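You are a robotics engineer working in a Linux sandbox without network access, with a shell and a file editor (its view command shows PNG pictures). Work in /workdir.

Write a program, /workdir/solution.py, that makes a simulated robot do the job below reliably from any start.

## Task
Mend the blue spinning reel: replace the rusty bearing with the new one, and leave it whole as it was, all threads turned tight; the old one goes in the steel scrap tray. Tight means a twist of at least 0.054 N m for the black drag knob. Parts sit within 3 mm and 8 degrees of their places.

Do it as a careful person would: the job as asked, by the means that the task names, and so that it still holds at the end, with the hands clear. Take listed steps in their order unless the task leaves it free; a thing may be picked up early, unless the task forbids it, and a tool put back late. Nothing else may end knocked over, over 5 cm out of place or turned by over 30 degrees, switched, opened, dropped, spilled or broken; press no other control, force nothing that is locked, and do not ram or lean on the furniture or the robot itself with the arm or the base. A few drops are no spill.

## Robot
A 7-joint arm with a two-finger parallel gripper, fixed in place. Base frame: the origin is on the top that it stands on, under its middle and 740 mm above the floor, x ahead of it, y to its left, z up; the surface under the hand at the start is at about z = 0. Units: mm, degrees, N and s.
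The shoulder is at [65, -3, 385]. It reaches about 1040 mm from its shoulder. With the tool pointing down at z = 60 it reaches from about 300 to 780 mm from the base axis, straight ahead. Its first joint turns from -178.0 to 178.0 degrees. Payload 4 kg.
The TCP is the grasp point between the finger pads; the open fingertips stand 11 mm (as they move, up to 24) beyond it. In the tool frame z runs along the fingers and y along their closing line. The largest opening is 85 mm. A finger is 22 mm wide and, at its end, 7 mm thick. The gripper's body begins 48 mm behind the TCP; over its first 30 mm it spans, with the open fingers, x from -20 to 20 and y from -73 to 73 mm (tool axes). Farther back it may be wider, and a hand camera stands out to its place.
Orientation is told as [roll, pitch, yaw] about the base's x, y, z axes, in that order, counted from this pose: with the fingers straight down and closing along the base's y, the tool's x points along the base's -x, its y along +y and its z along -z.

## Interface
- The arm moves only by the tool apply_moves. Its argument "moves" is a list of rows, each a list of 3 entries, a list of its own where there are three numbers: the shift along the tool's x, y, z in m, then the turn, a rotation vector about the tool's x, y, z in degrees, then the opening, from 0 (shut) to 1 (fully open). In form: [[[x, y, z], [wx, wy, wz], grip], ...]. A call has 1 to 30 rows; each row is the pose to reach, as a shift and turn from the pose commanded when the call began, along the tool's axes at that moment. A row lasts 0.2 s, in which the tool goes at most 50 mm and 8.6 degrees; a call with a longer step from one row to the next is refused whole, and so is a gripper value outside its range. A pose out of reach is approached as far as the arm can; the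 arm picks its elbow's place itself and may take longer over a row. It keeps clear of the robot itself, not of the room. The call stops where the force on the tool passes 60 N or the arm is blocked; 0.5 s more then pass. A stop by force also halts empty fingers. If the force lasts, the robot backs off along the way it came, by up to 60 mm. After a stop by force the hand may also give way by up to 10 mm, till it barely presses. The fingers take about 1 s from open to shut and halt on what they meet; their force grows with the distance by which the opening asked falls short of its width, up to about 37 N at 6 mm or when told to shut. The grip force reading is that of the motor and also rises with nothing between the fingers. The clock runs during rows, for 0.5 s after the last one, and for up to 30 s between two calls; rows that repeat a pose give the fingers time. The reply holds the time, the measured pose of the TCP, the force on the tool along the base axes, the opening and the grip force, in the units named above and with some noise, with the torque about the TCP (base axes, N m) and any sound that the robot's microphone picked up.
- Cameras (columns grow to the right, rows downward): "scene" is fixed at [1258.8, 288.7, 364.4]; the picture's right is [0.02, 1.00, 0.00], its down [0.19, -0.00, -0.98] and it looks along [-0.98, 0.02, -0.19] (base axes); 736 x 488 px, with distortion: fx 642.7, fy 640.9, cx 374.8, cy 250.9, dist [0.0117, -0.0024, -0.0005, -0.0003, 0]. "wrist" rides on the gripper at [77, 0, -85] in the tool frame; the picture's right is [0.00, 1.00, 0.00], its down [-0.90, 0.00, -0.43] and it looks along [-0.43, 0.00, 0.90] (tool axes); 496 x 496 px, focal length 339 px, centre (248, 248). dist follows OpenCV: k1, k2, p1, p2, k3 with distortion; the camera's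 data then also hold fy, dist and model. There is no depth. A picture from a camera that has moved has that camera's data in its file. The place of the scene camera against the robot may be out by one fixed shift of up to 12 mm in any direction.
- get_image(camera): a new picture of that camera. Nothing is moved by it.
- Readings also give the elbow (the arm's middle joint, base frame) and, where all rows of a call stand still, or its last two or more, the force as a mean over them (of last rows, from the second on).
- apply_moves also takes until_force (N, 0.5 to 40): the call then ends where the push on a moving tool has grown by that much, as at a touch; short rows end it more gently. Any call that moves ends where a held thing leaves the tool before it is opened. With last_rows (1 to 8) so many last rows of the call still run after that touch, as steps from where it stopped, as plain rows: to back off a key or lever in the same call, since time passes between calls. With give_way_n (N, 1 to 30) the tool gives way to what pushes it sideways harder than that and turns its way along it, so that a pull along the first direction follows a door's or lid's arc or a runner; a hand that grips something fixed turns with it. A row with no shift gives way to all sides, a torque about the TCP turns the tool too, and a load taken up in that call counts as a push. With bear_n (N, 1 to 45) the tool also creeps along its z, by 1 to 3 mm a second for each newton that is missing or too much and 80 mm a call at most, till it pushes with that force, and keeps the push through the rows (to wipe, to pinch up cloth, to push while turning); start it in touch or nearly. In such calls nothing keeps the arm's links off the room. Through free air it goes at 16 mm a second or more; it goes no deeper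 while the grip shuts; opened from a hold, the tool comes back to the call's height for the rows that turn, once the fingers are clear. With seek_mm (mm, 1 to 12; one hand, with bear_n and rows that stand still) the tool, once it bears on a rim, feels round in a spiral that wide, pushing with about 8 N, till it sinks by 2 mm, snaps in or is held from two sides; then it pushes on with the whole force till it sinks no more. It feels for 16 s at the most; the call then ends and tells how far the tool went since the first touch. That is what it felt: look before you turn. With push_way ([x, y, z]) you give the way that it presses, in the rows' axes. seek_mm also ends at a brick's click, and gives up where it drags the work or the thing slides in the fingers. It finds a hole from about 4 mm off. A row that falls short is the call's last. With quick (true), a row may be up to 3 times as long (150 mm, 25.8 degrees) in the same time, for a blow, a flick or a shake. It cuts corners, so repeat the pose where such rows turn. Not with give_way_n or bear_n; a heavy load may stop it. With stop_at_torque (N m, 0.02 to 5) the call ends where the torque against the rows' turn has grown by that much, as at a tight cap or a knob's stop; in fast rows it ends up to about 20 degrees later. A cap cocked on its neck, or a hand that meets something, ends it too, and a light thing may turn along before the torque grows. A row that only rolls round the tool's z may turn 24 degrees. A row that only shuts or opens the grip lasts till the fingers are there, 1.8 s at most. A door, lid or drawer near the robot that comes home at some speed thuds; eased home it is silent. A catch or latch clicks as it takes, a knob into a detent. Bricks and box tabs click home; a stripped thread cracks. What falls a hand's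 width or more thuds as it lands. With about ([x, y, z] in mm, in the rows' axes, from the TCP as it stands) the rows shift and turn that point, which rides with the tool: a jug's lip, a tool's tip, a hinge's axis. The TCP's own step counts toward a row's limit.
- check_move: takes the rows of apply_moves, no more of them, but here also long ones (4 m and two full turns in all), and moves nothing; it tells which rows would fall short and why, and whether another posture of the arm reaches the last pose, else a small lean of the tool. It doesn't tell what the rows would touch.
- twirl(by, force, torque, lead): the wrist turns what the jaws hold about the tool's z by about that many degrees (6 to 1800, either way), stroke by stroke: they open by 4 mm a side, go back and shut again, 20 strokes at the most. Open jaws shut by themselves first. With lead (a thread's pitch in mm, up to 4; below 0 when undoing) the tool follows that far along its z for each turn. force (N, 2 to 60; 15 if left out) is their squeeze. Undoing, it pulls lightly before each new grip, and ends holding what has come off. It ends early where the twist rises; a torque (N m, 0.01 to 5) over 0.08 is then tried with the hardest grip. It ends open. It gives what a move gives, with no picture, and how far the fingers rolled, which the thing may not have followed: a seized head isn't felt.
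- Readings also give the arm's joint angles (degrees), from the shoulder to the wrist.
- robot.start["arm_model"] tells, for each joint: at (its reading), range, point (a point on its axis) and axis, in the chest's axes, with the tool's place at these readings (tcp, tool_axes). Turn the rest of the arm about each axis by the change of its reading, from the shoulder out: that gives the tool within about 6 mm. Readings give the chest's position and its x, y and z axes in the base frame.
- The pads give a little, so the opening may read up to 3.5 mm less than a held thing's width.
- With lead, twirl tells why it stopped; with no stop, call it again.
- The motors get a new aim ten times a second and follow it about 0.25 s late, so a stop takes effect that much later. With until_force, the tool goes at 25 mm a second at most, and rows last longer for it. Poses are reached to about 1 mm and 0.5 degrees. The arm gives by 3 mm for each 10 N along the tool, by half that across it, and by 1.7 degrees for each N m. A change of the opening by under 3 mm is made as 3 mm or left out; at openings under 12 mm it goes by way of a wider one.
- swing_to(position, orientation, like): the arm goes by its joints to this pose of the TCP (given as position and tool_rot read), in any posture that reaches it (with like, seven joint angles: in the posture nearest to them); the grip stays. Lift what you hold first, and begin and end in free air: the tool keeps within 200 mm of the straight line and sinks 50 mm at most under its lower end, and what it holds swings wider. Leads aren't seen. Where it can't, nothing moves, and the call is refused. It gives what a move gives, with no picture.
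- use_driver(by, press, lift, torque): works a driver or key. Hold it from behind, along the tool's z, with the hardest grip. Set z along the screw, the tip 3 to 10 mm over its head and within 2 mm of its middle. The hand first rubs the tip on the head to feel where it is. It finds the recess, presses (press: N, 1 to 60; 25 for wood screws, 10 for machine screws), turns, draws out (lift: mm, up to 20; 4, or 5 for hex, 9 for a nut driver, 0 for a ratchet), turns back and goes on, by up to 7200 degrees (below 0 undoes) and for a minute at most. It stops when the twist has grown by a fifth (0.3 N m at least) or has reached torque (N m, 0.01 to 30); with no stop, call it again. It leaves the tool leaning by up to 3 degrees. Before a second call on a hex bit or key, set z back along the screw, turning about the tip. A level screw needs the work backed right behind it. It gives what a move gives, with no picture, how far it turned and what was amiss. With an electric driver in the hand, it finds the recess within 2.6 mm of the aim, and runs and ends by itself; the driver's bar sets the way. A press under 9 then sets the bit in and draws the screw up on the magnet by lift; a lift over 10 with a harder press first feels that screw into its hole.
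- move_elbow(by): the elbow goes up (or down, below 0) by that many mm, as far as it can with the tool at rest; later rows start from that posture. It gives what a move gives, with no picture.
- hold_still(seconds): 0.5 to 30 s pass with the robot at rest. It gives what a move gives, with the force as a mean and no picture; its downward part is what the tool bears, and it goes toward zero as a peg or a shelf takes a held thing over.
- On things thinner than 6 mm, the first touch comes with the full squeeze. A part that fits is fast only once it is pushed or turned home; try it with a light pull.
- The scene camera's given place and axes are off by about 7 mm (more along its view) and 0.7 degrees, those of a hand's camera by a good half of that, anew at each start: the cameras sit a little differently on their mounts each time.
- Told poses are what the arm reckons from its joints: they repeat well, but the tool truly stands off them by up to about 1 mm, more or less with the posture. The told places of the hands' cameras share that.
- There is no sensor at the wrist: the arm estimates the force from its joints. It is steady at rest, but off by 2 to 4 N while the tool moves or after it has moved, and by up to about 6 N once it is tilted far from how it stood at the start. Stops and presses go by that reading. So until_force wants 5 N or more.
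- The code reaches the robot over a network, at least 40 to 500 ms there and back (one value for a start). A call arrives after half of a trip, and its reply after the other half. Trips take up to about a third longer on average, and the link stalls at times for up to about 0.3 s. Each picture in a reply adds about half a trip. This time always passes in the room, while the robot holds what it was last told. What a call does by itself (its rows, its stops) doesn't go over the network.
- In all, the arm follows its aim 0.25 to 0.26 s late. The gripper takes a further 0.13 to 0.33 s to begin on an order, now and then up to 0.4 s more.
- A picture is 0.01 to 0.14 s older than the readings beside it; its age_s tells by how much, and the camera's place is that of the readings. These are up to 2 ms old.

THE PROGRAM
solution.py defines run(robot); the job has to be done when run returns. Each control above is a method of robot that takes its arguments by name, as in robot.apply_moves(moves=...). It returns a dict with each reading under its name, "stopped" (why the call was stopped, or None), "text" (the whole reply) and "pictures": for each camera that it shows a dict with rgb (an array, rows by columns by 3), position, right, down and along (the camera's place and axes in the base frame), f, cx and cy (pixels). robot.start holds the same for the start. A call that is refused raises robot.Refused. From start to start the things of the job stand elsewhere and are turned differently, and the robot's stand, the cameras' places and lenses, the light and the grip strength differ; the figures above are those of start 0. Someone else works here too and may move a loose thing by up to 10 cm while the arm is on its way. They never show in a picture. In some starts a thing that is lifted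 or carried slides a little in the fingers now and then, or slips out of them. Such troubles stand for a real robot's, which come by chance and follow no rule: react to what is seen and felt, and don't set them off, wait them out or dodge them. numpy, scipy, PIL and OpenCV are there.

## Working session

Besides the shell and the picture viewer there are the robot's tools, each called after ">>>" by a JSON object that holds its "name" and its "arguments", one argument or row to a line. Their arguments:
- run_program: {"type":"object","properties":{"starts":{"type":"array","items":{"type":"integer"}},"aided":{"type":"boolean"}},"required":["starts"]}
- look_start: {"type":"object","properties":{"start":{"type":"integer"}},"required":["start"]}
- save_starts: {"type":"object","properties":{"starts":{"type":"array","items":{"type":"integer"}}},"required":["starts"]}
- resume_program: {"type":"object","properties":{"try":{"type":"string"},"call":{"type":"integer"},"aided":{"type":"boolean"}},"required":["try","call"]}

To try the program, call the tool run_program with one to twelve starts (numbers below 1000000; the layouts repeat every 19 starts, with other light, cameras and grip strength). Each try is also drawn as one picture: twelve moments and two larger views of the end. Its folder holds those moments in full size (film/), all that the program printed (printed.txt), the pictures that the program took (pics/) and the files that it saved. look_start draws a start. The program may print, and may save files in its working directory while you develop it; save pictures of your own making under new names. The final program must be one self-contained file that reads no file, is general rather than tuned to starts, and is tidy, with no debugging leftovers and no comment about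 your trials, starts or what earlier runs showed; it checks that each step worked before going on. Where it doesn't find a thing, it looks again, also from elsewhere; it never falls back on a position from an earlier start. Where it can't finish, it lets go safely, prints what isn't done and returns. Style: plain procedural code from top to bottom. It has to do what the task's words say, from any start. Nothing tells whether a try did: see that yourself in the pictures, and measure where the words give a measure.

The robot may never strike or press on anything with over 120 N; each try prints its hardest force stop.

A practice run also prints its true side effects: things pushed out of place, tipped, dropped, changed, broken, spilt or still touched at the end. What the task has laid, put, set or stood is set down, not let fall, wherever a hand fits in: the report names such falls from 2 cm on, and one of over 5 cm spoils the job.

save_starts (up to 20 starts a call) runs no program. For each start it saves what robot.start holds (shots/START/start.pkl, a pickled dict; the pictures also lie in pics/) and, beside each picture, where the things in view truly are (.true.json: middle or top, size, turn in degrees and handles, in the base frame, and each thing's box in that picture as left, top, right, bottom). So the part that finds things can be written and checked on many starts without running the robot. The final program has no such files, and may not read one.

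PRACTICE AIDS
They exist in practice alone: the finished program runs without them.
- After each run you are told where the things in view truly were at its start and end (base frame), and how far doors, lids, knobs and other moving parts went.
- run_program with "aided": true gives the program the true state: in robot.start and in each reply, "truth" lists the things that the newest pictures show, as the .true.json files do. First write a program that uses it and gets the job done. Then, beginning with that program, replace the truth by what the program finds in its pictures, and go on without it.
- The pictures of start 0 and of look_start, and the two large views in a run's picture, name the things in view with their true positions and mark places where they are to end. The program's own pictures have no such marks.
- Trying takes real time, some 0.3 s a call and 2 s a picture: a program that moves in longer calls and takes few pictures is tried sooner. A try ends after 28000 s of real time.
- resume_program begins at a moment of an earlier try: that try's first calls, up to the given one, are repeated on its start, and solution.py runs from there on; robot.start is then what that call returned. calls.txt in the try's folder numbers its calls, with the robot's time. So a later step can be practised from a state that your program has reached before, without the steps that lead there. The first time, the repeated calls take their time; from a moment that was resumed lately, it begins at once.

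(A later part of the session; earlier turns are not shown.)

View /workdir/runs/013_start0/film.png

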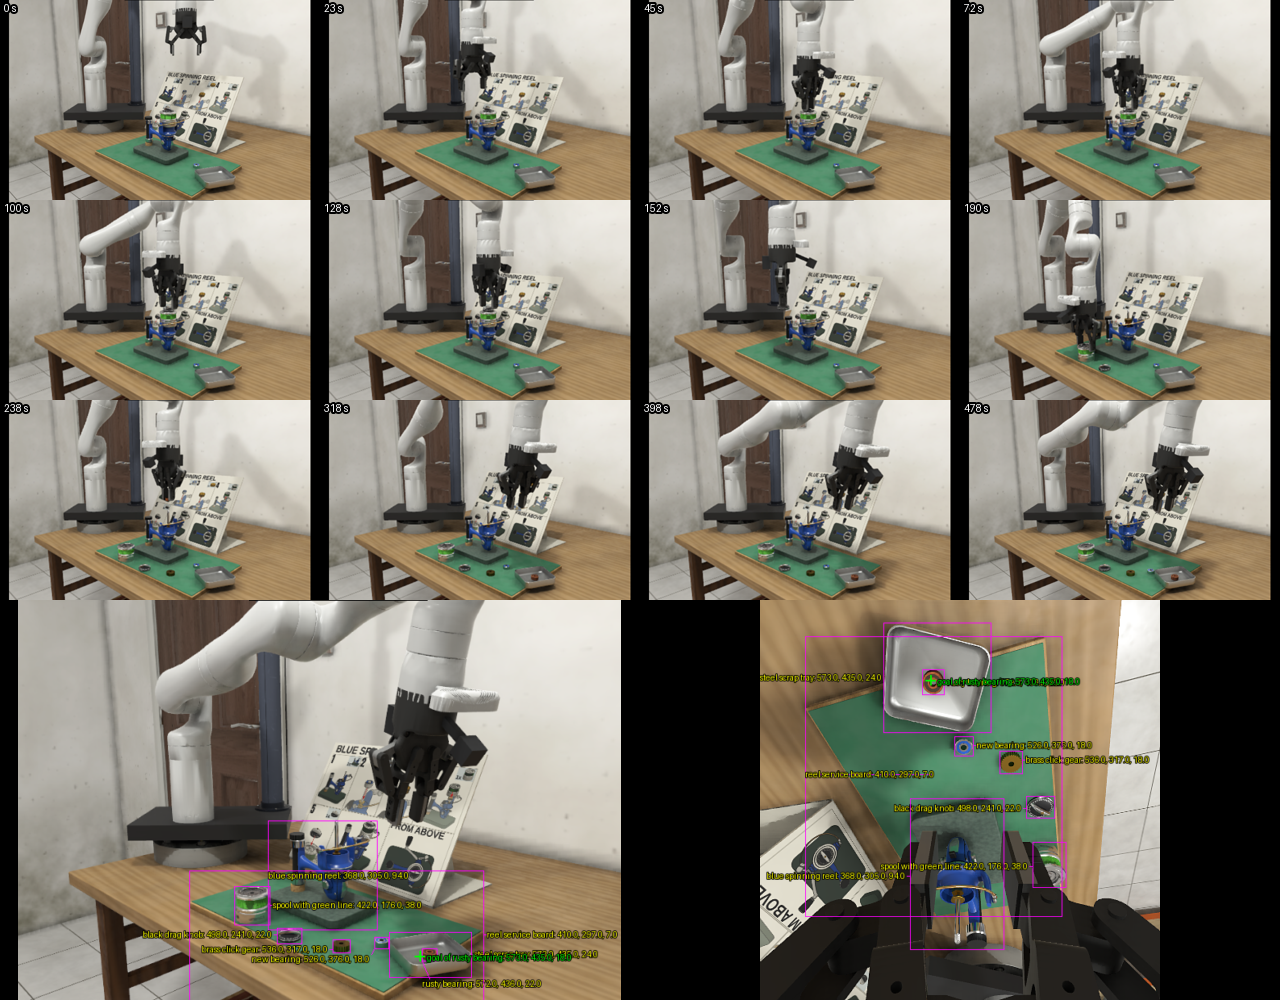

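```bash
cd /workdir; awk '/===== take off the drag knob/,/===== fit the new/' runs/013_start0/log.txt | cut -c1-190 | grep -v "^PIC"
```

```text
===== take off the drag knob
   . apply 6  38.80 (61) [377.3, 303.5, 232.2] [0.1, 0.0, -158.4] F [0.0, -0.3, -1.6] Tz -0.15 w 85.10 j [46, 3, -20]
  is_part drag knob [406.72 315.32 174.  ] [0. 0. 1.] [0.57] [0.58]
   . apply 4  40.50 (65) [407.1, 315.6, 231.9] [-0.1, -0.5, -132.7] F [0.2, 0.3, 0.0] Tz 0.01 w 85.10 j [40, -4, 3]
   . apply 1  42.50 (66) [406.7, 315.5, 231.6] [-0.1, -0.5, -132.7] F [0.3, 0.2, -0.2] Tz 0.01 w 23.70 j [40, -4, 3]
   . apply 1  43.40 (67) [406.9, 315.6, 215.5] [-0.1, -0.5, -132.7] F [-0.7, -0.4, -0.1] Tz -0.12 w 23.70 j [40, -4, 3]
   . apply 4 {'until_force': 7.0} 44.80 (69) [406.2, 315.4, 201.1] [-0.1, -0.5, -132.7] F [0.4, -0.5, 0.2] Tz -0.07 w 23.70 j [40, -4, 3]
   . apply 1  46.30 (74) [406.8, 314.6, 201.2] [-0.2, -0.3, -132.9] F [1.4, -2.4, 0.5] Tz -0.05 w 6.40 j [40, -4, 3]
   . apply 6  48.30 (86) [407.6, 314.4, 201.1] [-0.1, -0.3, -47.5] F [1.2, -2.1, -0.9] Tz -0.13 w 6.40 j [25, -27, 71]
   . apply 1  50.00 (90) [406.7, 315.4, 201.2] [0.0, 0.1, -47.5] F [0.0, -1.5, 0.3] Tz -0.10 w 46.10 j [24, -27, 71]
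   . apply 9  52.90 (94) [405.2, 315.7, 201.5] [0.1, -0.1, 132.3] F [0.2, -0.2, -1.5] Tz -0.08 w 46.10 j [81, 69, -44]
   . apply 1  54.80 (99) [406.5, 315.5, 201.2] [0.1, -0.1, 132.4] F [-0.2, -1.1, -0.1] Tz -0.03 w 6.40 j [81, 69, -44]
   . apply 11  57.90 (120) [407.8, 314.2, 201.6] [-0.1, -0.2, -47.5] F [0.2, -3.7, -0.4] Tz -0.14 w 6.70 j [19, -37, 64]
   . apply 1  59.30 (125) [406.0, 315.7, 202.0] [-0.1, -0.2, -47.5] F [0.8, 0.4, -0.8] Tz -0.11 w 46.10 j [19, -37, 64]
   . apply 9  62.20 (129) [406.2, 315.9, 202.5] [-0.1, -0.2, 132.3] F [-0.4, -0.2, -0.8] Tz -0.15 w 46.10 j [80, 65, -46]
   . apply 1  64.00 (132) [406.7, 315.4, 202.2] [-0.1, -0.2, 132.5] F [0.4, 0.9, -0.9] Tz -0.10 w 6.40 j [80, 65, -46]
   . apply 11  67.10 (156) [407.6, 314.6, 202.4] [-0.2, -0.2, -47.4] F [1.6, -2.1, -2.3] Tz -0.15 w 6.40 j [18, -40, 62]
   . apply 1  68.80 (160) [406.4, 315.4, 202.9] [0.1, 0.1, -47.5] F [1.2, 0.0, -0.8] Tz -0.13 w 46.10 j [17, -40, 62]
   . apply 9  71.60 (164) [406.3, 315.9, 202.7] [0.0, 0.0, 132.4] F [1.6, 0.0, -0.2] Tz -0.24 w 46.10 j [85, 84, -36]
   . apply 1  73.40 (169) [406.4, 315.7, 202.5] [-0.1, 0.0, 132.4] F [1.3, 0.9, -0.5] Tz -0.15 w 6.40 j [85, 84, -36]
   . apply 11  76.50 (193) [407.7, 314.3, 202.8] [0.0, -0.3, -47.3] F [1.4, -2.9, -0.6] Tz -0.12 w 6.70 j [20, -35, 66]
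   . apply 1  78.30 (199) [405.9, 315.2, 203.4] [-0.2, 0.0, -47.5] F [0.3, -0.5, -0.6] Tz 0.00 w 46.10 j [20, -35, 66]
   . apply 9  81.30 (204) [406.2, 315.2, 203.3] [0.1, -0.1, 132.1] F [-1.0, -1.0, -1.1] Tz -0.06 w 46.10 j [80, 66, -46]
   . apply 1  83.10 (210) [406.6, 315.4, 202.9] [0.1, -0.1, 132.2] F [0.5, 0.9, -0.9] Tz -0.08 w 6.40 j [80, 65, -46]
   . apply 11  86.20 (230) [407.6, 314.4, 203.1] [-0.1, -0.2, -47.4] F [0.6, -3.4, -0.5] Tz -0.18 w 6.40 j [19, -37, 64]
   . apply 1  87.80 (236) [406.7, 315.5, 203.2] [-0.1, -0.1, -47.4] F [0.4, 0.8, -0.3] Tz -0.07 w 46.10 j [19, -37, 64]
   . apply 9  90.80 (240) [406.3, 315.3, 203.4] [0.0, 0.1, 132.1] F [0.0, -1.3, -1.5] Tz -0.13 w 46.10 j [80, 65, -47]
   . apply 1  92.60 (245) [406.5, 315.6, 203.3] [0.0, 0.1, 132.2] F [1.5, 1.1, -1.3] Tz -0.08 w 6.40 j [80, 65, -46]
   . apply 11  95.70 (266) [407.5, 314.4, 203.8] [-0.1, -0.3, -47.7] F [0.6, -2.6, 0.8] Tz -0.07 w 6.70 j [17, -40, 62]
   . apply 1  97.30 (271) [406.6, 315.4, 203.7] [-0.3, 0.2, -47.6] F [-0.2, -0.3, -0.3] Tz -0.16 w 46.10 j [17, -40, 62]
   . apply 9  100.20 (274) [405.9, 315.7, 203.8] [0.0, -0.3, 132.6] F [1.0, 0.3, -0.9] Tz -0.03 w 46.10 j [85, 84, -36]
   . apply 1  102.00 (279) [406.2, 315.7, 203.8] [0.1, -0.4, 132.7] F [0.9, 0.7, -0.8] Tz -0.02 w 6.40 j [85, 84, -36]
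   . apply 11  105.10 (298) [407.7, 314.1, 204.1] [0.0, -0.3, -47.4] F [2.2, -3.4, -0.4] Tz -0.21 w 6.40 j [20, -35, 66]
   . apply 1  106.80 (302) [406.6, 315.3, 204.9] [-0.2, 0.1, -47.5] F [-0.1, 0.3, 0.5] Tz -0.12 w 46.10 j [20, -35, 66]
   . apply 9  109.80 (307) [406.0, 315.8, 204.2] [0.3, 0.0, 132.4] F [-0.6, -1.4, -0.3] Tz -0.21 w 46.10 j [80, 64, -47]
   . apply 1  111.50 (311) [406.4, 315.6, 205.0] [0.2, 0.1, 132.4] F [0.5, -0.1, -0.2] Tz -0.14 w 6.40 j [80, 64, -48]
   . apply 11  114.60 (330) [407.6, 314.2, 205.3] [-0.2, -0.2, -47.5] F [1.0, -3.4, -0.2] Tz -0.07 w 6.70 j [16, -43, 60]
   . apply 1  116.20 (336) [406.3, 315.2, 205.6] [0.1, 0.2, -47.4] F [0.5, -0.8, -0.1] Tz -0.24 w 46.10 j [16, -43, 61]
   . apply 9  119.70 (340) [405.9, 314.8, 205.0] [0.3, 0.0, 132.4] F [0.0, 0.2, -0.7] Tz -0.04 w 46.10 j [85, 81, -38]
   . apply 1  121.30 (344) [407.0, 314.7, 205.1] [0.2, 0.0, 132.4] F [1.0, 1.3, -1.2] Tz -0.17 w 6.40 j [84, 81, -38]
   . apply 11  124.40 (363) [406.7, 314.8, 205.4] [0.2, -0.1, -47.5] F [3.0, 3.0, -0.9] Tz -0.12 w 6.70 j [19, -36, 65]
   . apply 1  125.20 (367) [406.8, 314.8, 205.4] [0.1, 0.0, -47.6] F [3.5, 2.1, -4.5] Tz -0.11 w 6.70 j [19, -36, 65]
pull 0.00 [3.5, 2.1, -4.5] 4.24
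   . apply 1  128.00 (373) [407.0, 316.1, 205.3] [0.1, 0.0, -47.5] F [-0.1, -0.4, -1.0] Tz -0.13 w 46.10 j [19, -36, 65]
   . apply 9  130.90 (379) [406.0, 316.1, 206.0] [0.1, -0.1, 132.1] F [-0.5, -0.4, -0.8] Tz -0.13 w 46.10 j [80, 66, -46]
   . apply 1  132.60 (383) [406.1, 315.8, 205.4] [0.1, -0.1, 132.3] F [0.2, 0.5, -1.1] Tz -0.11 w 6.40 j [80, 66, -46]
   . apply 11  135.70 (401) [407.9, 314.0, 205.8] [-0.1, -0.3, -47.6] F [1.0, -2.9, -0.8] Tz 0.00 w 6.70 j [15, -44, 60]
   . apply 1  136.50 (405) [407.9, 314.0, 205.9] [-0.2, -0.2, -47.6] F [2.2, -1.9, -6.7] Tz -0.01 w 6.70 j [15, -44, 60]
pull 0.10 [2.2, -1.9, -6.7] 4.74
   . apply 1  138.60 (411) [407.9, 314.0, 205.8] [-0.2, -0.2, -47.4] F [-1.2, -0.5, -1.0] Tz 0.03 w 46.10 j [15, -44, 60]
   . apply 9  141.40 (414) [406.3, 316.4, 206.0] [-0.1, -0.2, 132.1] F [0.1, 0.2, -0.1] Tz -0.12 w 46.10 j [84, 81, -38]
   . apply 1  143.30 (419) [406.3, 315.9, 205.6] [0.0, -0.2, 132.7] F [0.0, -0.2, 0.2] Tz -0.12 w 6.40 j [84, 80, -38]
   . apply 11  146.40 (437) [407.4, 314.6, 206.5] [-0.2, -0.2, -47.3] F [1.6, -3.8, -0.3] Tz -0.06 w 6.40 j [19, -38, 64]
   . apply 1  147.30 (441) [405.9, 315.9, 209.3] [-0.2, 0.0, -47.4] F [0.9, -1.9, -1.8] Tz -0.09 w 6.40 j [19, -38, 64]
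pull 2.80 [0.9, -1.9, -1.8] 5.00
   . apply 1 {'until_force': 7.0} 148.10 (443) [406.0, 315.4, 212.0] [-0.2, -0.1, -47.6] F [0.3, -1.1, -1.4] Tz -0.19 w 6.40 j [19, -38, 64]
spot drag knob [499.7  239.69  14.  ] offset=[ 0.   0.  21.4] yaw=267.29 lean=0 slide=0.00 bite=3.00 room=15.06 cost=1.80
   . apply 1  150.20 (449) [406.5, 315.2, 232.8] [-0.2, 0.0, -47.6] F [1.6, -1.6, -2.3] Tz -0.03 w 6.40 j [18, -39, 66]
   . apply 6  152.10 (453) [499.5, 239.6, 231.4] [-0.1, -0.1, -92.7] F [0.2, -0.3, -1.7] Tz -0.12 w 6.40 j [12, -27, 42]
  taken 0 2633
   . apply 1  153.20 (457) [499.4, 240.3, 232.1] [0.1, -0.2, -92.6] F [-0.3, 0.8, -1.7] Tz -0.25 w 6.40 j [13, -26, 42]
   . apply 6  155.00 (460) [499.1, 239.9, 101.4] [-0.1, 0.1, -92.5] F [-0.2, -0.5, 0.6] Tz -0.02 w 6.40 j [16, -21, 38]
   . apply 12 {'until_force': 8.0} 158.10 (466) [499.0, 239.7, 53.0] [-0.1, 0.1, -92.5] F [-0.2, -0.6, 0.0] Tz -0.02 w 6.40 j [17, -18, 36]
   . apply 10 {'until_force': 5.5} 160.10 (471) [499.1, 239.6, 45.7] [-0.1, 0.1, -92.5] F [-0.2, -0.9, 0.7] Tz -0.08 w 6.40 j [17, -18, 36]
     >> stopped in row 7: touch
   . apply 1  161.40 (475) [499.1, 239.6, 45.7] [-0.1, 0.1, -92.5] F [0.1, -0.9, 0.2] Tz -0.07 w 20.00 j [17, -18, 36]
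   . apply 8  163.60 (478) [498.9, 239.2, 232.4] [-0.1, 0.1, -92.6] F [0.0, 0.2, -1.7] Tz -0.02 w 20.00 j [12, -27, 43]
===== take off the spool
   . apply 18  167.90 (484) [386.2, 336.6, 231.1] [0.2, 0.1, 134.9] F [0.7, -0.7, -1.0] Tz -0.08 w 20.00 j [52, 9, -86]
  is_part spool [407.   315.02 169.5 ] [0. 0. 1.] [0.5] [0.6]
   . apply 1  169.10 (486) [407.5, 315.6, 231.6] [0.2, 0.0, 135.0] F [-0.5, 0.3, -0.5] Tz -0.04 w 20.00 j [48, 9, -82]
   . apply 1  170.70 (489) [407.5, 315.4, 231.6] [0.2, 0.1, 135.0] F [-0.3, 0.7, -0.8] Tz -0.07 w 72.80 j [48, 9, -82]
   . apply 1  171.50 (490) [407.3, 315.3, 205.8] [0.2, 0.1, 135.0] F [-0.6, -0.2, 0.1] Tz -0.13 w 72.80 j [48, 8, -81]
   . apply 7 {'until_force': 7.0} 173.60 (493) [406.6, 315.3, 180.3] [0.2, 0.0, 135.0] F [-0.1, 0.0, -0.8] Tz 0.01 w 72.80 j [48, 8, -81]
   . apply 1  175.50 (498) [407.3, 315.9, 181.1] [0.3, 0.1, 135.0] F [0.3, -0.8, -0.7] Tz -0.04 w 56.30 j [48, 8, -81]
   . apply 14 {'until_force': 7.0} 179.00 (504) [407.4, 315.6, 235.9] [0.2, 0.0, 135.0] F [-0.9, -0.7, -1.6] Tz -0.22 w 56.30 j [48, 9, -82]
spot spool [421.92 176.05  14.  ] offset=[ 0.    0.   17.04] yaw=135.00 lean=0 slide=0.00 bite=3.00 room=33.36 cost=0.00
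   . apply 1  179.80 (507) [407.2, 315.6, 253.5] [0.3, 0.0, 135.0] F [-0.3, -0.6, -1.1] Tz -0.19 w 56.30 j [48, 9, -82]
   . apply 4  181.20 (509) [400.8, 198.2, 254.7] [0.1, 0.0, 135.0] F [0.0, -0.4, -1.5] Tz -0.10 w 56.30 j [38, 10, -70]
  taken 0 5032
   . apply 1  182.30 (512) [422.2, 176.8, 254.3] [0.3, 0.0, 134.9] F [0.4, -0.5, -1.9] Tz -0.06 w 56.30 j [34, 11, -65]
   . apply 6  184.20 (515) [421.6, 176.2, 125.1] [0.3, 0.1, 135.0] F [-1.1, -0.6, -0.8] Tz 0.03 w 56.30 j [31, 7, -62]
   . apply 12 {'until_force': 8.0} 187.20 (519) [421.1, 176.5, 76.6] [0.3, 0.1, 135.0] F [-0.3, 0.1, -0.4] Tz 0.00 w 56.30 j [30, 6, -60]
   . apply 10 {'until_force': 5.5} 189.50 (525) [421.6, 176.8, 70.1] [0.3, 0.0, 135.0] F [-0.9, -0.9, -0.6] Tz -0.07 w 56.30 j [30, 5, -60]
     >> stopped in row 8: touch
   . apply 1  190.90 (529) [421.7, 176.8, 70.1] [0.4, 0.0, 135.0] F [-0.2, -0.8, -1.1] Tz -0.01 w 68.50 j [30, 5, -60]
   . apply 7  193.00 (532) [421.7, 176.4, 232.5] [-0.4, 0.1, 135.0] F [0.0, -0.8, -1.1] Tz 0.02 w 68.50 j [34, 11, -64]
===== take off the click gear
   . apply 5  194.60 (534) [391.9, 329.5, 232.2] [-0.2, 0.2, 134.9] F [0.1, -0.6, -0.1] Tz 0.09 w 68.50 j [52, 10, -84]
  is_part click gear [406.72 315.18 146.  ] [0. 0. 1.] [0.48] [0.74]
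   . apply 1  195.70 (536) [406.2, 314.9, 231.6] [-0.3, -0.1, 135.0] F [0.7, -0.4, -0.3] Tz -0.12 w 68.50 j [49, 10, -81]
   . apply 1  197.30 (538) [406.6, 315.0, 232.0] [-0.3, 0.0, 135.0] F [-0.4, -0.9, 0.0] Tz 0.01 w 36.50 j [49, 10, -81]
   . apply 1  198.20 (539) [407.2, 314.7, 206.3] [-0.3, 0.0, 134.9] F [0.0, 0.0, -0.8] Tz 0.02 w 36.50 j [48, 10, -80]
   . apply 11 {'until_force': 7.0} 201.00 (543) [407.2, 314.8, 162.3] [-0.3, 0.0, 135.0] F [-0.8, -0.4, -0.6] Tz 0.08 w 36.50 j [48, 9, -79]
   . apply 1  202.50 (547) [407.0, 314.7, 162.3] [-0.3, 0.0, 135.0] F [-0.8, -0.2, -0.2] Tz 0.07 w 24.30 j [48, 9, -79]
   . apply 11 {'until_force': 7.0} 205.30 (555) [407.1, 315.0, 205.7] [-0.3, 0.0, 135.0] F [0.8, -1.3, -1.1] Tz -0.21 w 24.30 j [49, 10, -80]
spot click gear [535.06 317.47  14.  ] offset=[ 0.    0.   21.09] yaw=135.00 lean=0 slide=0.00 bite=3.00 room=17.50 cost=0.00
   . apply 2  207.10 (559) [406.6, 314.6, 232.1] [-0.3, 0.0, 135.0] F [0.8, -1.1, -0.6] Tz -0.20 w 24.30 j [49, 10, -81]
   . apply 4  208.50 (563) [535.4, 316.9, 231.7] [-0.2, -0.1, 134.9] F [-0.6, -0.2, -0.8] Tz -0.10 w 24.30 j [39, 10, -73]
  taken 0 2109
   . apply 1  209.60 (566) [534.9, 316.9, 232.2] [-0.3, 0.0, 135.0] F [-0.3, -0.3, -0.2] Tz -0.12 w 24.30 j [39, 10, -73]
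   . apply 6  211.50 (570) [535.5, 316.8, 94.5] [-0.2, 0.0, 134.9] F [1.1, 0.5, -0.6] Tz -0.07 w 24.30 j [38, 9, -71]
   . apply 12 {'until_force': 8.0} 212.40 (572) [535.4, 316.7, 85.5] [-0.3, 0.0, 135.0] F [0.2, 0.5, 0.6] Tz -0.15 w 0.00 j [38, 9, -71]
     >> stopped in row 3: the held thing left the tool; the commanded pose is now the measured one
PRINT the click gear slipped out of the fingers; trying again
   . apply 1  213.90 (575) [535.4, 316.8, 85.5] [-0.3, 0.0, 135.0] F [0.2, 0.3, 0.9] Tz -0.16 w 30.10 j [38, 9, -71]
   . apply 6  215.70 (577) [535.1, 316.1, 232.8] [0.2, 0.0, 135.0] F [1.2, 0.8, -0.9] Tz -0.05 w 30.10 j [39, 11, -73]
   . apply 4  217.20 (579) [409.1, 312.7, 242.5] [0.0, 0.1, 135.0] F [0.2, 0.0, -2.1] Tz -0.18 w 30.10 j [49, 11, -80]
   . apply 3  218.70 (582) [348.1, 374.9, 242.0] [0.2, 0.1, 135.0] F [0.4, -2.1, -0.6] Tz -0.04 w 30.10 j [59, 11, -91]
height on shaft click gear [ 1.37 -0.6  -6.  ]
  is_part click gear [408.09 314.58 140.  ] [0. 0. 1.] [0.45 0.48] [-0.04  0.  ]
   . apply 5  221.40 (587) [508.0, 376.9, 232.1] [0.0, -0.1, 115.0] F [0.2, -1.0, 0.9] Tz -0.19 w 30.10 j [48, 16, -97]
  likely click gear 1.12 [536.16 318.24  23.  ]
   . apply 4  223.20 (591) [558.9, 270.1, 231.9] [-0.1, -0.2, 115.1] F [-1.0, -1.4, -0.8] Tz -0.12 w 30.10 j [36, 15, -84]
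  lie click gear 1.21 1.33 [536.26 318.02  21.  ] 0 0
  is_part click gear [536.26 318.02  21.  ] [0. 0. 1.] [0.83 0.8 ] [0.88 0.79]
===== put the rusty bearing in the scrap tray
   . apply 6  225.60 (595) [393.5, 328.3, 231.8] [-0.2, -0.1, 134.8] F [1.8, -0.8, -2.0] Tz 0.01 w 30.10 j [51, 10, -83]
  is_part rusty bearing [407.13 315.07 137.  ] [0. 0. 1.] [0.54] [0.52]
   . apply 1  226.70 (598) [407.1, 315.6, 231.8] [-0.1, -0.2, 134.8] F [0.3, -1.1, -1.9] Tz -0.15 w 30.10 j [49, 10, -81]
   . apply 1  228.00 (599) [407.3, 315.5, 231.7] [-0.1, -0.2, 134.7] F [0.3, -0.8, -1.7] Tz -0.12 w 32.80 j [49, 10, -81]
   . apply 1  228.90 (601) [407.9, 315.3, 206.2] [-0.1, -0.2, 134.7] F [-0.3, -0.9, 0.3] Tz -0.08 w 32.80 j [48, 10, -80]
   . apply 14 {'until_force': 7.0} 232.30 (605) [407.7, 315.0, 153.9] [-0.1, -0.2, 134.7] F [0.1, -1.5, 1.2] Tz -0.12 w 32.80 j [48, 9, -79]
   . apply 1  233.80 (608) [407.5, 314.9, 154.0] [-0.1, -0.2, 134.7] F [-0.5, -1.9, 1.1] Tz -0.10 w 20.00 j [48, 9, -79]
   . apply 14 {'until_force': 7.0} 237.20 (615) [407.7, 314.8, 206.3] [-0.1, -0.2, 134.7] F [0.2, 0.0, -0.4] Tz -0.23 w 20.00 j [49, 10, -80]
   . apply 2  238.30 (618) [407.6, 315.1, 232.5] [-0.1, -0.2, 134.7] F [-1.3, -0.7, -2.0] Tz -0.20 w 20.00 j [49, 11, -80]
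   . apply 7  240.40 (623) [566.6, 445.7, 299.5] [0.0, -0.2, 134.7] F [0.1, -0.5, -0.8] Tz -0.09 w 20.00 j [44, 11, -84]
tray 1.00 [572.95 437.03 110.  ]
tray pose [572.95 437.03  43.9 ] offset=[ 0.   0.  21.4] yaw=165.00 lean=0 slide=0.00 bite=3.00 room=9.07 cost=13.06
   . apply 4  243.90 (632) [572.9, 437.3, 232.4] [-0.2, -0.1, 165.0] F [-0.2, -0.2, -1.8] Tz -0.09 w 20.00 j [42, 6, -53]
   . apply 5  245.50 (635) [573.7, 436.9, 119.3] [-0.2, -0.1, 164.9] F [-0.7, -0.3, -1.4] Tz -0.12 w 20.00 j [42, 6, -53]
tray near 0.94 [573.98 436.79 100.  ]
   . apply 17 {'until_force': 8.0} 249.80 (645) [573.2, 437.2, 52.9] [-0.2, -0.1, 164.9] F [0.4, -0.6, 1.1] Tz 0.02 w 20.00 j [42, 6, -52]
   . apply 16 {'until_force': 5.5} 252.70 (652) [573.8, 437.7, 44.3] [-0.2, -0.1, 164.9] F [-1.2, -0.1, 0.8] Tz -0.03 w 20.00 j [42, 6, -52]
     >> stopped in row 11: touch
   . apply 1  253.90 (656) [573.2, 436.8, 44.3] [-0.2, -0.1, 164.9] F [-0.9, -0.1, 0.3] Tz -0.15 w 30.70 j [42, 6, -52]
   . apply 8  256.10 (658) [573.1, 437.3, 232.0] [0.4, 0.0, 164.9] F [0.1, 0.8, -1.9] Tz -0.16 w 30.70 j [42, 6, -53]
   . apply 2  257.20 (660) [508.2, 453.9, 232.1] [0.4, 0.2, 164.8] F [0.1, -1.0, -0.6] Tz -0.17 w 30.70 j [48, 6, -58]
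  likely rusty bearing 0.83 [572.09 437.57  23.  ]
  likely rusty bearing 0.48 [490.7 398.3  23. ]
   . apply 4  259.10 (663) [623.7, 423.9, 231.9] [0.4, -0.2, 164.9] F [0.4, -0.7, 0.9] Tz -0.13 w 30.70 j [38, 6, -51]
  lie rusty bearing 1.00 1.12 [572.15 437.35  25.  ] 0 0
  is_part rusty bearing [572.15 437.35  25.  ] [0. 0. 1.] [0.8  0.79] [0.39 0.5 ]
   . apply 3  260.80 (667) [560.7, 440.5, 300.0] [0.4, 0.1, 164.9] F [0.1, -0.2, -0.1] Tz -0.22 w 30.70 j [43, 6, -55]
tray 0.95 [572.58 436.33 110.  ]
===== fit the new bearing
```

```bash
cd /workdir; grep -v -E "^   \.|touch$|^PIC" runs/013_start12/log.txt | cut -c1-200
```

```text
===== find the reel, the tray and the new bearing
board 0.88 [550.27 158.43  46.  ] reel 1.37 [544.94 173.05  46.  ]
cal 0.87 [546.44 174.6  174.  ]
cal 0.74 [546.05 171.64 174.  ]
cal 0.83 [546.71 175.27 174.  ]
cal 0.94 [546.77 174.46 174.  ]
cal 0.91 [549.82 173.68 174.  ]
calibrated [  2.27  -0.16   0.24   0.06  -0.05   0.12 547.72 172.95] [-0.17 -0.33 -0.01  0.12  0.61  0.07 -0.71 -0.01  0.14  0.02  0.57 -0.04  0.06  0.19 -0.18  0.39]
tray 0.83 [758.02 169.6   60.  ]
tray again 0.88 [757.86 169.17  60.  ]
  likely new bearing 1.08 [613.07 283.72  23.  ]
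  lie new bearing 1.29 1.41 [612.55 284.45  21.  ] 0 0
  is_part new bearing [612.55 284.45  21.  ] [0. 0. 1.] [0.88 0.85] [0.9  0.87]
===== take off the drag knob
  is_part drag knob [547.77 173.04 174.  ] [0. 0. 1.] [0.58] [0.56]
pull 0.00 [1.8, 3.8, -3.4] 4.17
pull 0.00 [1.7, 4.7, -4.2] 4.67
pull 2.10 [2.1, 2.9, -1.8] 5.00
spot drag knob [601.37  67.38  14.  ] offset=[ 0.   0.  21.4] yaw=244.53 lean=0 slide=0.00 bite=3.00 room=17.84 cost=1.80
  taken 0 2631
===== take off the spool
  is_part spool [548.05 171.72 169.5 ] [0. 0. 1.] [0.51] [0.61]
spot spool [648.51 202.58  14.  ] offset=[ 0.    0.   17.06] yaw=166.00 lean=0 slide=0.00 bite=3.00 room=13.06 cost=5.08
  taken 0 5475
===== take off the click gear
  is_part click gear [548.26 171.62 146.  ] [0. 0. 1.] [0.51] [0.75]
spot click gear [545.3   38.12  14.  ] offset=[ 0.    0.   21.09] yaw=166.00 lean=0 slide=0.00 bite=3.00 room=19.87 cost=1.20
  taken 0 2091
===== put the rusty bearing in the scrap tray
  is_part rusty bearing [548.04 171.93 137.  ] [0. 0. 1.] [0.53] [0.58]
tray 0.92 [757.71 169.24  60.  ]
tray pose [757.71 169.24  43.89] offset=[ 0.    0.   21.39] yaw=151.00 lean=0 slide=0.00 bite=3.00 room=10.26 cost=10.07
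tray near 0.95 [757.69 165.66  50.  ]
  likely rusty bearing 0.82 [758.12 169.75  23.  ]
  likely rusty bearing 0.48 [612.92 281.7   23.  ]
  lie rusty bearing 0.84 0.96 [758.11 169.18  21.  ] 0 0
  is_part rusty bearing [758.11 169.18  21.  ] [0. 0. 1.] [0.76 0.68] [0.38 0.12]
tray 0.87 [757.65 169.37  60.  ]
===== fit the new bearing
  likely new bearing 1.08 [613.04 285.1   23.  ]
  lie new bearing 1.25 1.37 [612.87 284.69  21.  ] 0 0
  is_part new bearing [612.87 284.69  21.  ] [0. 0. 1.] [0.83 0.86] [0.85 0.81]
grasp new bearing False offset=[ 0.   0.  22.9] yaw=200 lean=0 slide=0 bite=1.50 room=13.02 cost=14.22
  is_part new bearing [613.63 284.45  23.  ] [0. 0. 1.] [0.78 0.78] [0.93 0.65]
spot new bearing [569.63 264.85  14.  ] offset=[ 3.31  7.1  21.52] yaw=245.00 lean=-20 slide=0 bite=1.50 room=14.29 cost=17.40
     >> out of reach, approached as far as the arm can: row 1 (row 1: joint 4, 6 at its end (1 is at the shoulder); short by 4.0 mm and 2.0 degrees)
  taken 0 1789
     >> out of reach, approached as far as the arm can: row 1
     >> out of reach, approached as far as the arm can: row 1 (row 1: joint 4, 6 at its end (1 is at the shoulder); short by 6.0 mm and 1.0 degrees)
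     >> out of reach, approached as far as the arm can: row 1
  likely new bearing 1.12 [570.52 265.69  23.  ]
     >> out of reach, approached as far as the arm can: row 1
  lie new bearing 1.22 1.34 [570.28 265.27  21.  ] 0 0
  is_part new bearing [570.28 265.27  21.  ] [0. 0. 1.] [0.84 0.82] [0.86 0.8 ]
grasp new bearing False offset=[ 0.93  2.54 24.98] yaw=250 lean=-20 slide=6 bite=0 room=11.21 cost=93.18
  is_part new bearing [570.94 265.95  23.  ] [0. 0. 1.] [0.68 0.71] [0.82 0.61]
PRINT the fingers closed to 0.0 mm and missed the new bearing; trying again
  likely new bearing 0.59 [638.78 268.77  23.  ]
  lie new bearing 0.83 0.95 [642.05 267.75  21.  ] 0 0
  is_part new bearing [642.05 267.75  21.  ] [0. 0. 1.] [0.19 0.89] [0.35 0.9 ]
grasp new bearing False offset=[ 0.   0.  22.9] yaw=270 lean=0 slide=0 bite=1.50 room=16.26 cost=11.50
  is_part new bearing [642.62 268.16  23.  ] [0. 0. 1.] [0.8  0.82] [0.95 0.76]
spot new bearing [576.58 272.04  14.  ] offset=[ 1.53  5.72 22.11] yaw=255.00 lean=-15 slide=0 bite=1.50 room=14.97 cost=13.16
  taken 0 1789
  likely new bearing 1.12 [575.62 269.91  23.  ]
  likely new bearing 0.48 [757.95 169.54  23.  ]
  lie new bearing 1.22 1.34 [576.06 269.92  21.  ] 0 0
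  is_part new bearing [576.06 269.92  21.  ] [0. 0. 1.] [0.85 0.79] [0.86 0.8 ]
grasp new bearing False offset=[ 0.93  2.54 24.98] yaw=250 lean=-20 slide=6 bite=0 room=17.57 cost=83.20
  is_part new bearing [577.32 271.05  23.  ] [0. 0. 1.] [0.68 0.79] [0.82 0.78]
spot new bearing [569.63 264.85  14.  ] offset=[ 1.67  4.58 24.64] yaw=250.00 lean=-25 slide=6 bite=0 room=14.82 cost=35.03
     >> out of reach, approached as far as the arm can: row 1 (row 1: joint 4, 6 at its end (1 is at the shoulder); short by 4.0 mm and 1.0 degrees)
     >> out of reach, approached as far as the arm can: row 1
     >> heard: thud | stopped in row 3: the held thing left the tool; the commanded pose is now the measured one
PRINT the new bearing slipped out of the fingers; trying again
     >> out of reach, approached as far as the arm can: row 1
height on shaft new bearing [-2.52  3.13 -6.  ]
  is_part new bearing [545.51 175.06 131.  ] [0. 0. 1.] [0.17 0.3 ] [ 0.05 -0.1 ]
  likely new bearing 0.48 [758.48 170.2   23.  ]
  lie new bearing 0.69 0.81 [758.92 168.38  21.  ] 0 0
  is_part new bearing [758.92 168.38  21.  ] [0. 0. 1.] [0.64 0.68] [0. 0.]
  likely new bearing 0.48 [757.58 168.37  23.  ]
  lie new bearing 0.75 0.87 [757.91 168.6   21.  ] 0 0
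  is_part new bearing [757.91 168.6   21.  ] [0. 0. 1.] [0.76 0.76] [0. 0.]
  likely new bearing 1.07 [645.61 401.29  23.  ]
  likely new bearing 0.48 [759.44 169.13  23.  ]
  lie new bearing 1.26 1.38 [641.18 404.66   7.  ] 0 0
  is_part new bearing [641.18 404.66   7.  ] [0. 0. 1.] [0.88 0.84] [0.88 0.84]
PRINT there is no room to grip the new bearing; trying again
  likely new bearing 1.05 [641.84 405.17  23.  ]
  lie new bearing 1.32 1.44 [641.27 404.8    7.  ] 0 0
  is_part new bearing [641.27 404.8    7.  ] [0. 0. 1.] [0.87 0.9 ] [0.92 0.9 ]
PRINT there is no room to grip the new bearing; trying again
  likely new bearing 1.09 [642.44 404.55  23.  ]
  lie new bearing 1.25 1.37 [641.69 405.13   5.  ] 0 0
  is_part new bearing [641.69 405.13   5.  ] [0. 0. 1.] [0.85 0.87] [0.85 0.82]
PRINT there is no room to grip the new bearing; trying again
  likely new bearing 1.06 [642.39 404.71  23.  ]
  lie new bearing 1.26 1.38 [641.63 405.25   5.  ] 0 0
  is_part new bearing [641.63 405.25   5.  ] [0. 0. 1.] [0.86 0.86] [0.87 0.84]
PRINT there is no room to grip the new bearing; trying again
  likely new bearing 1.09 [642.9  404.33  23.  ]
  lie new bearing 1.23 1.35 [642.07 404.82   7.  ] 0 0
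  is_part new bearing [642.07 404.82   7.  ] [0. 0. 1.] [0.82 0.84] [0.82 0.79]
PRINT there is no room to grip the new bearing; trying again
PRINT Stopped: too many attempts failed. Not done: fit the new bearing; fit the click gear; fit the spool; screw the drag knob tight.
CPU 75.91 wall 1137.43
```

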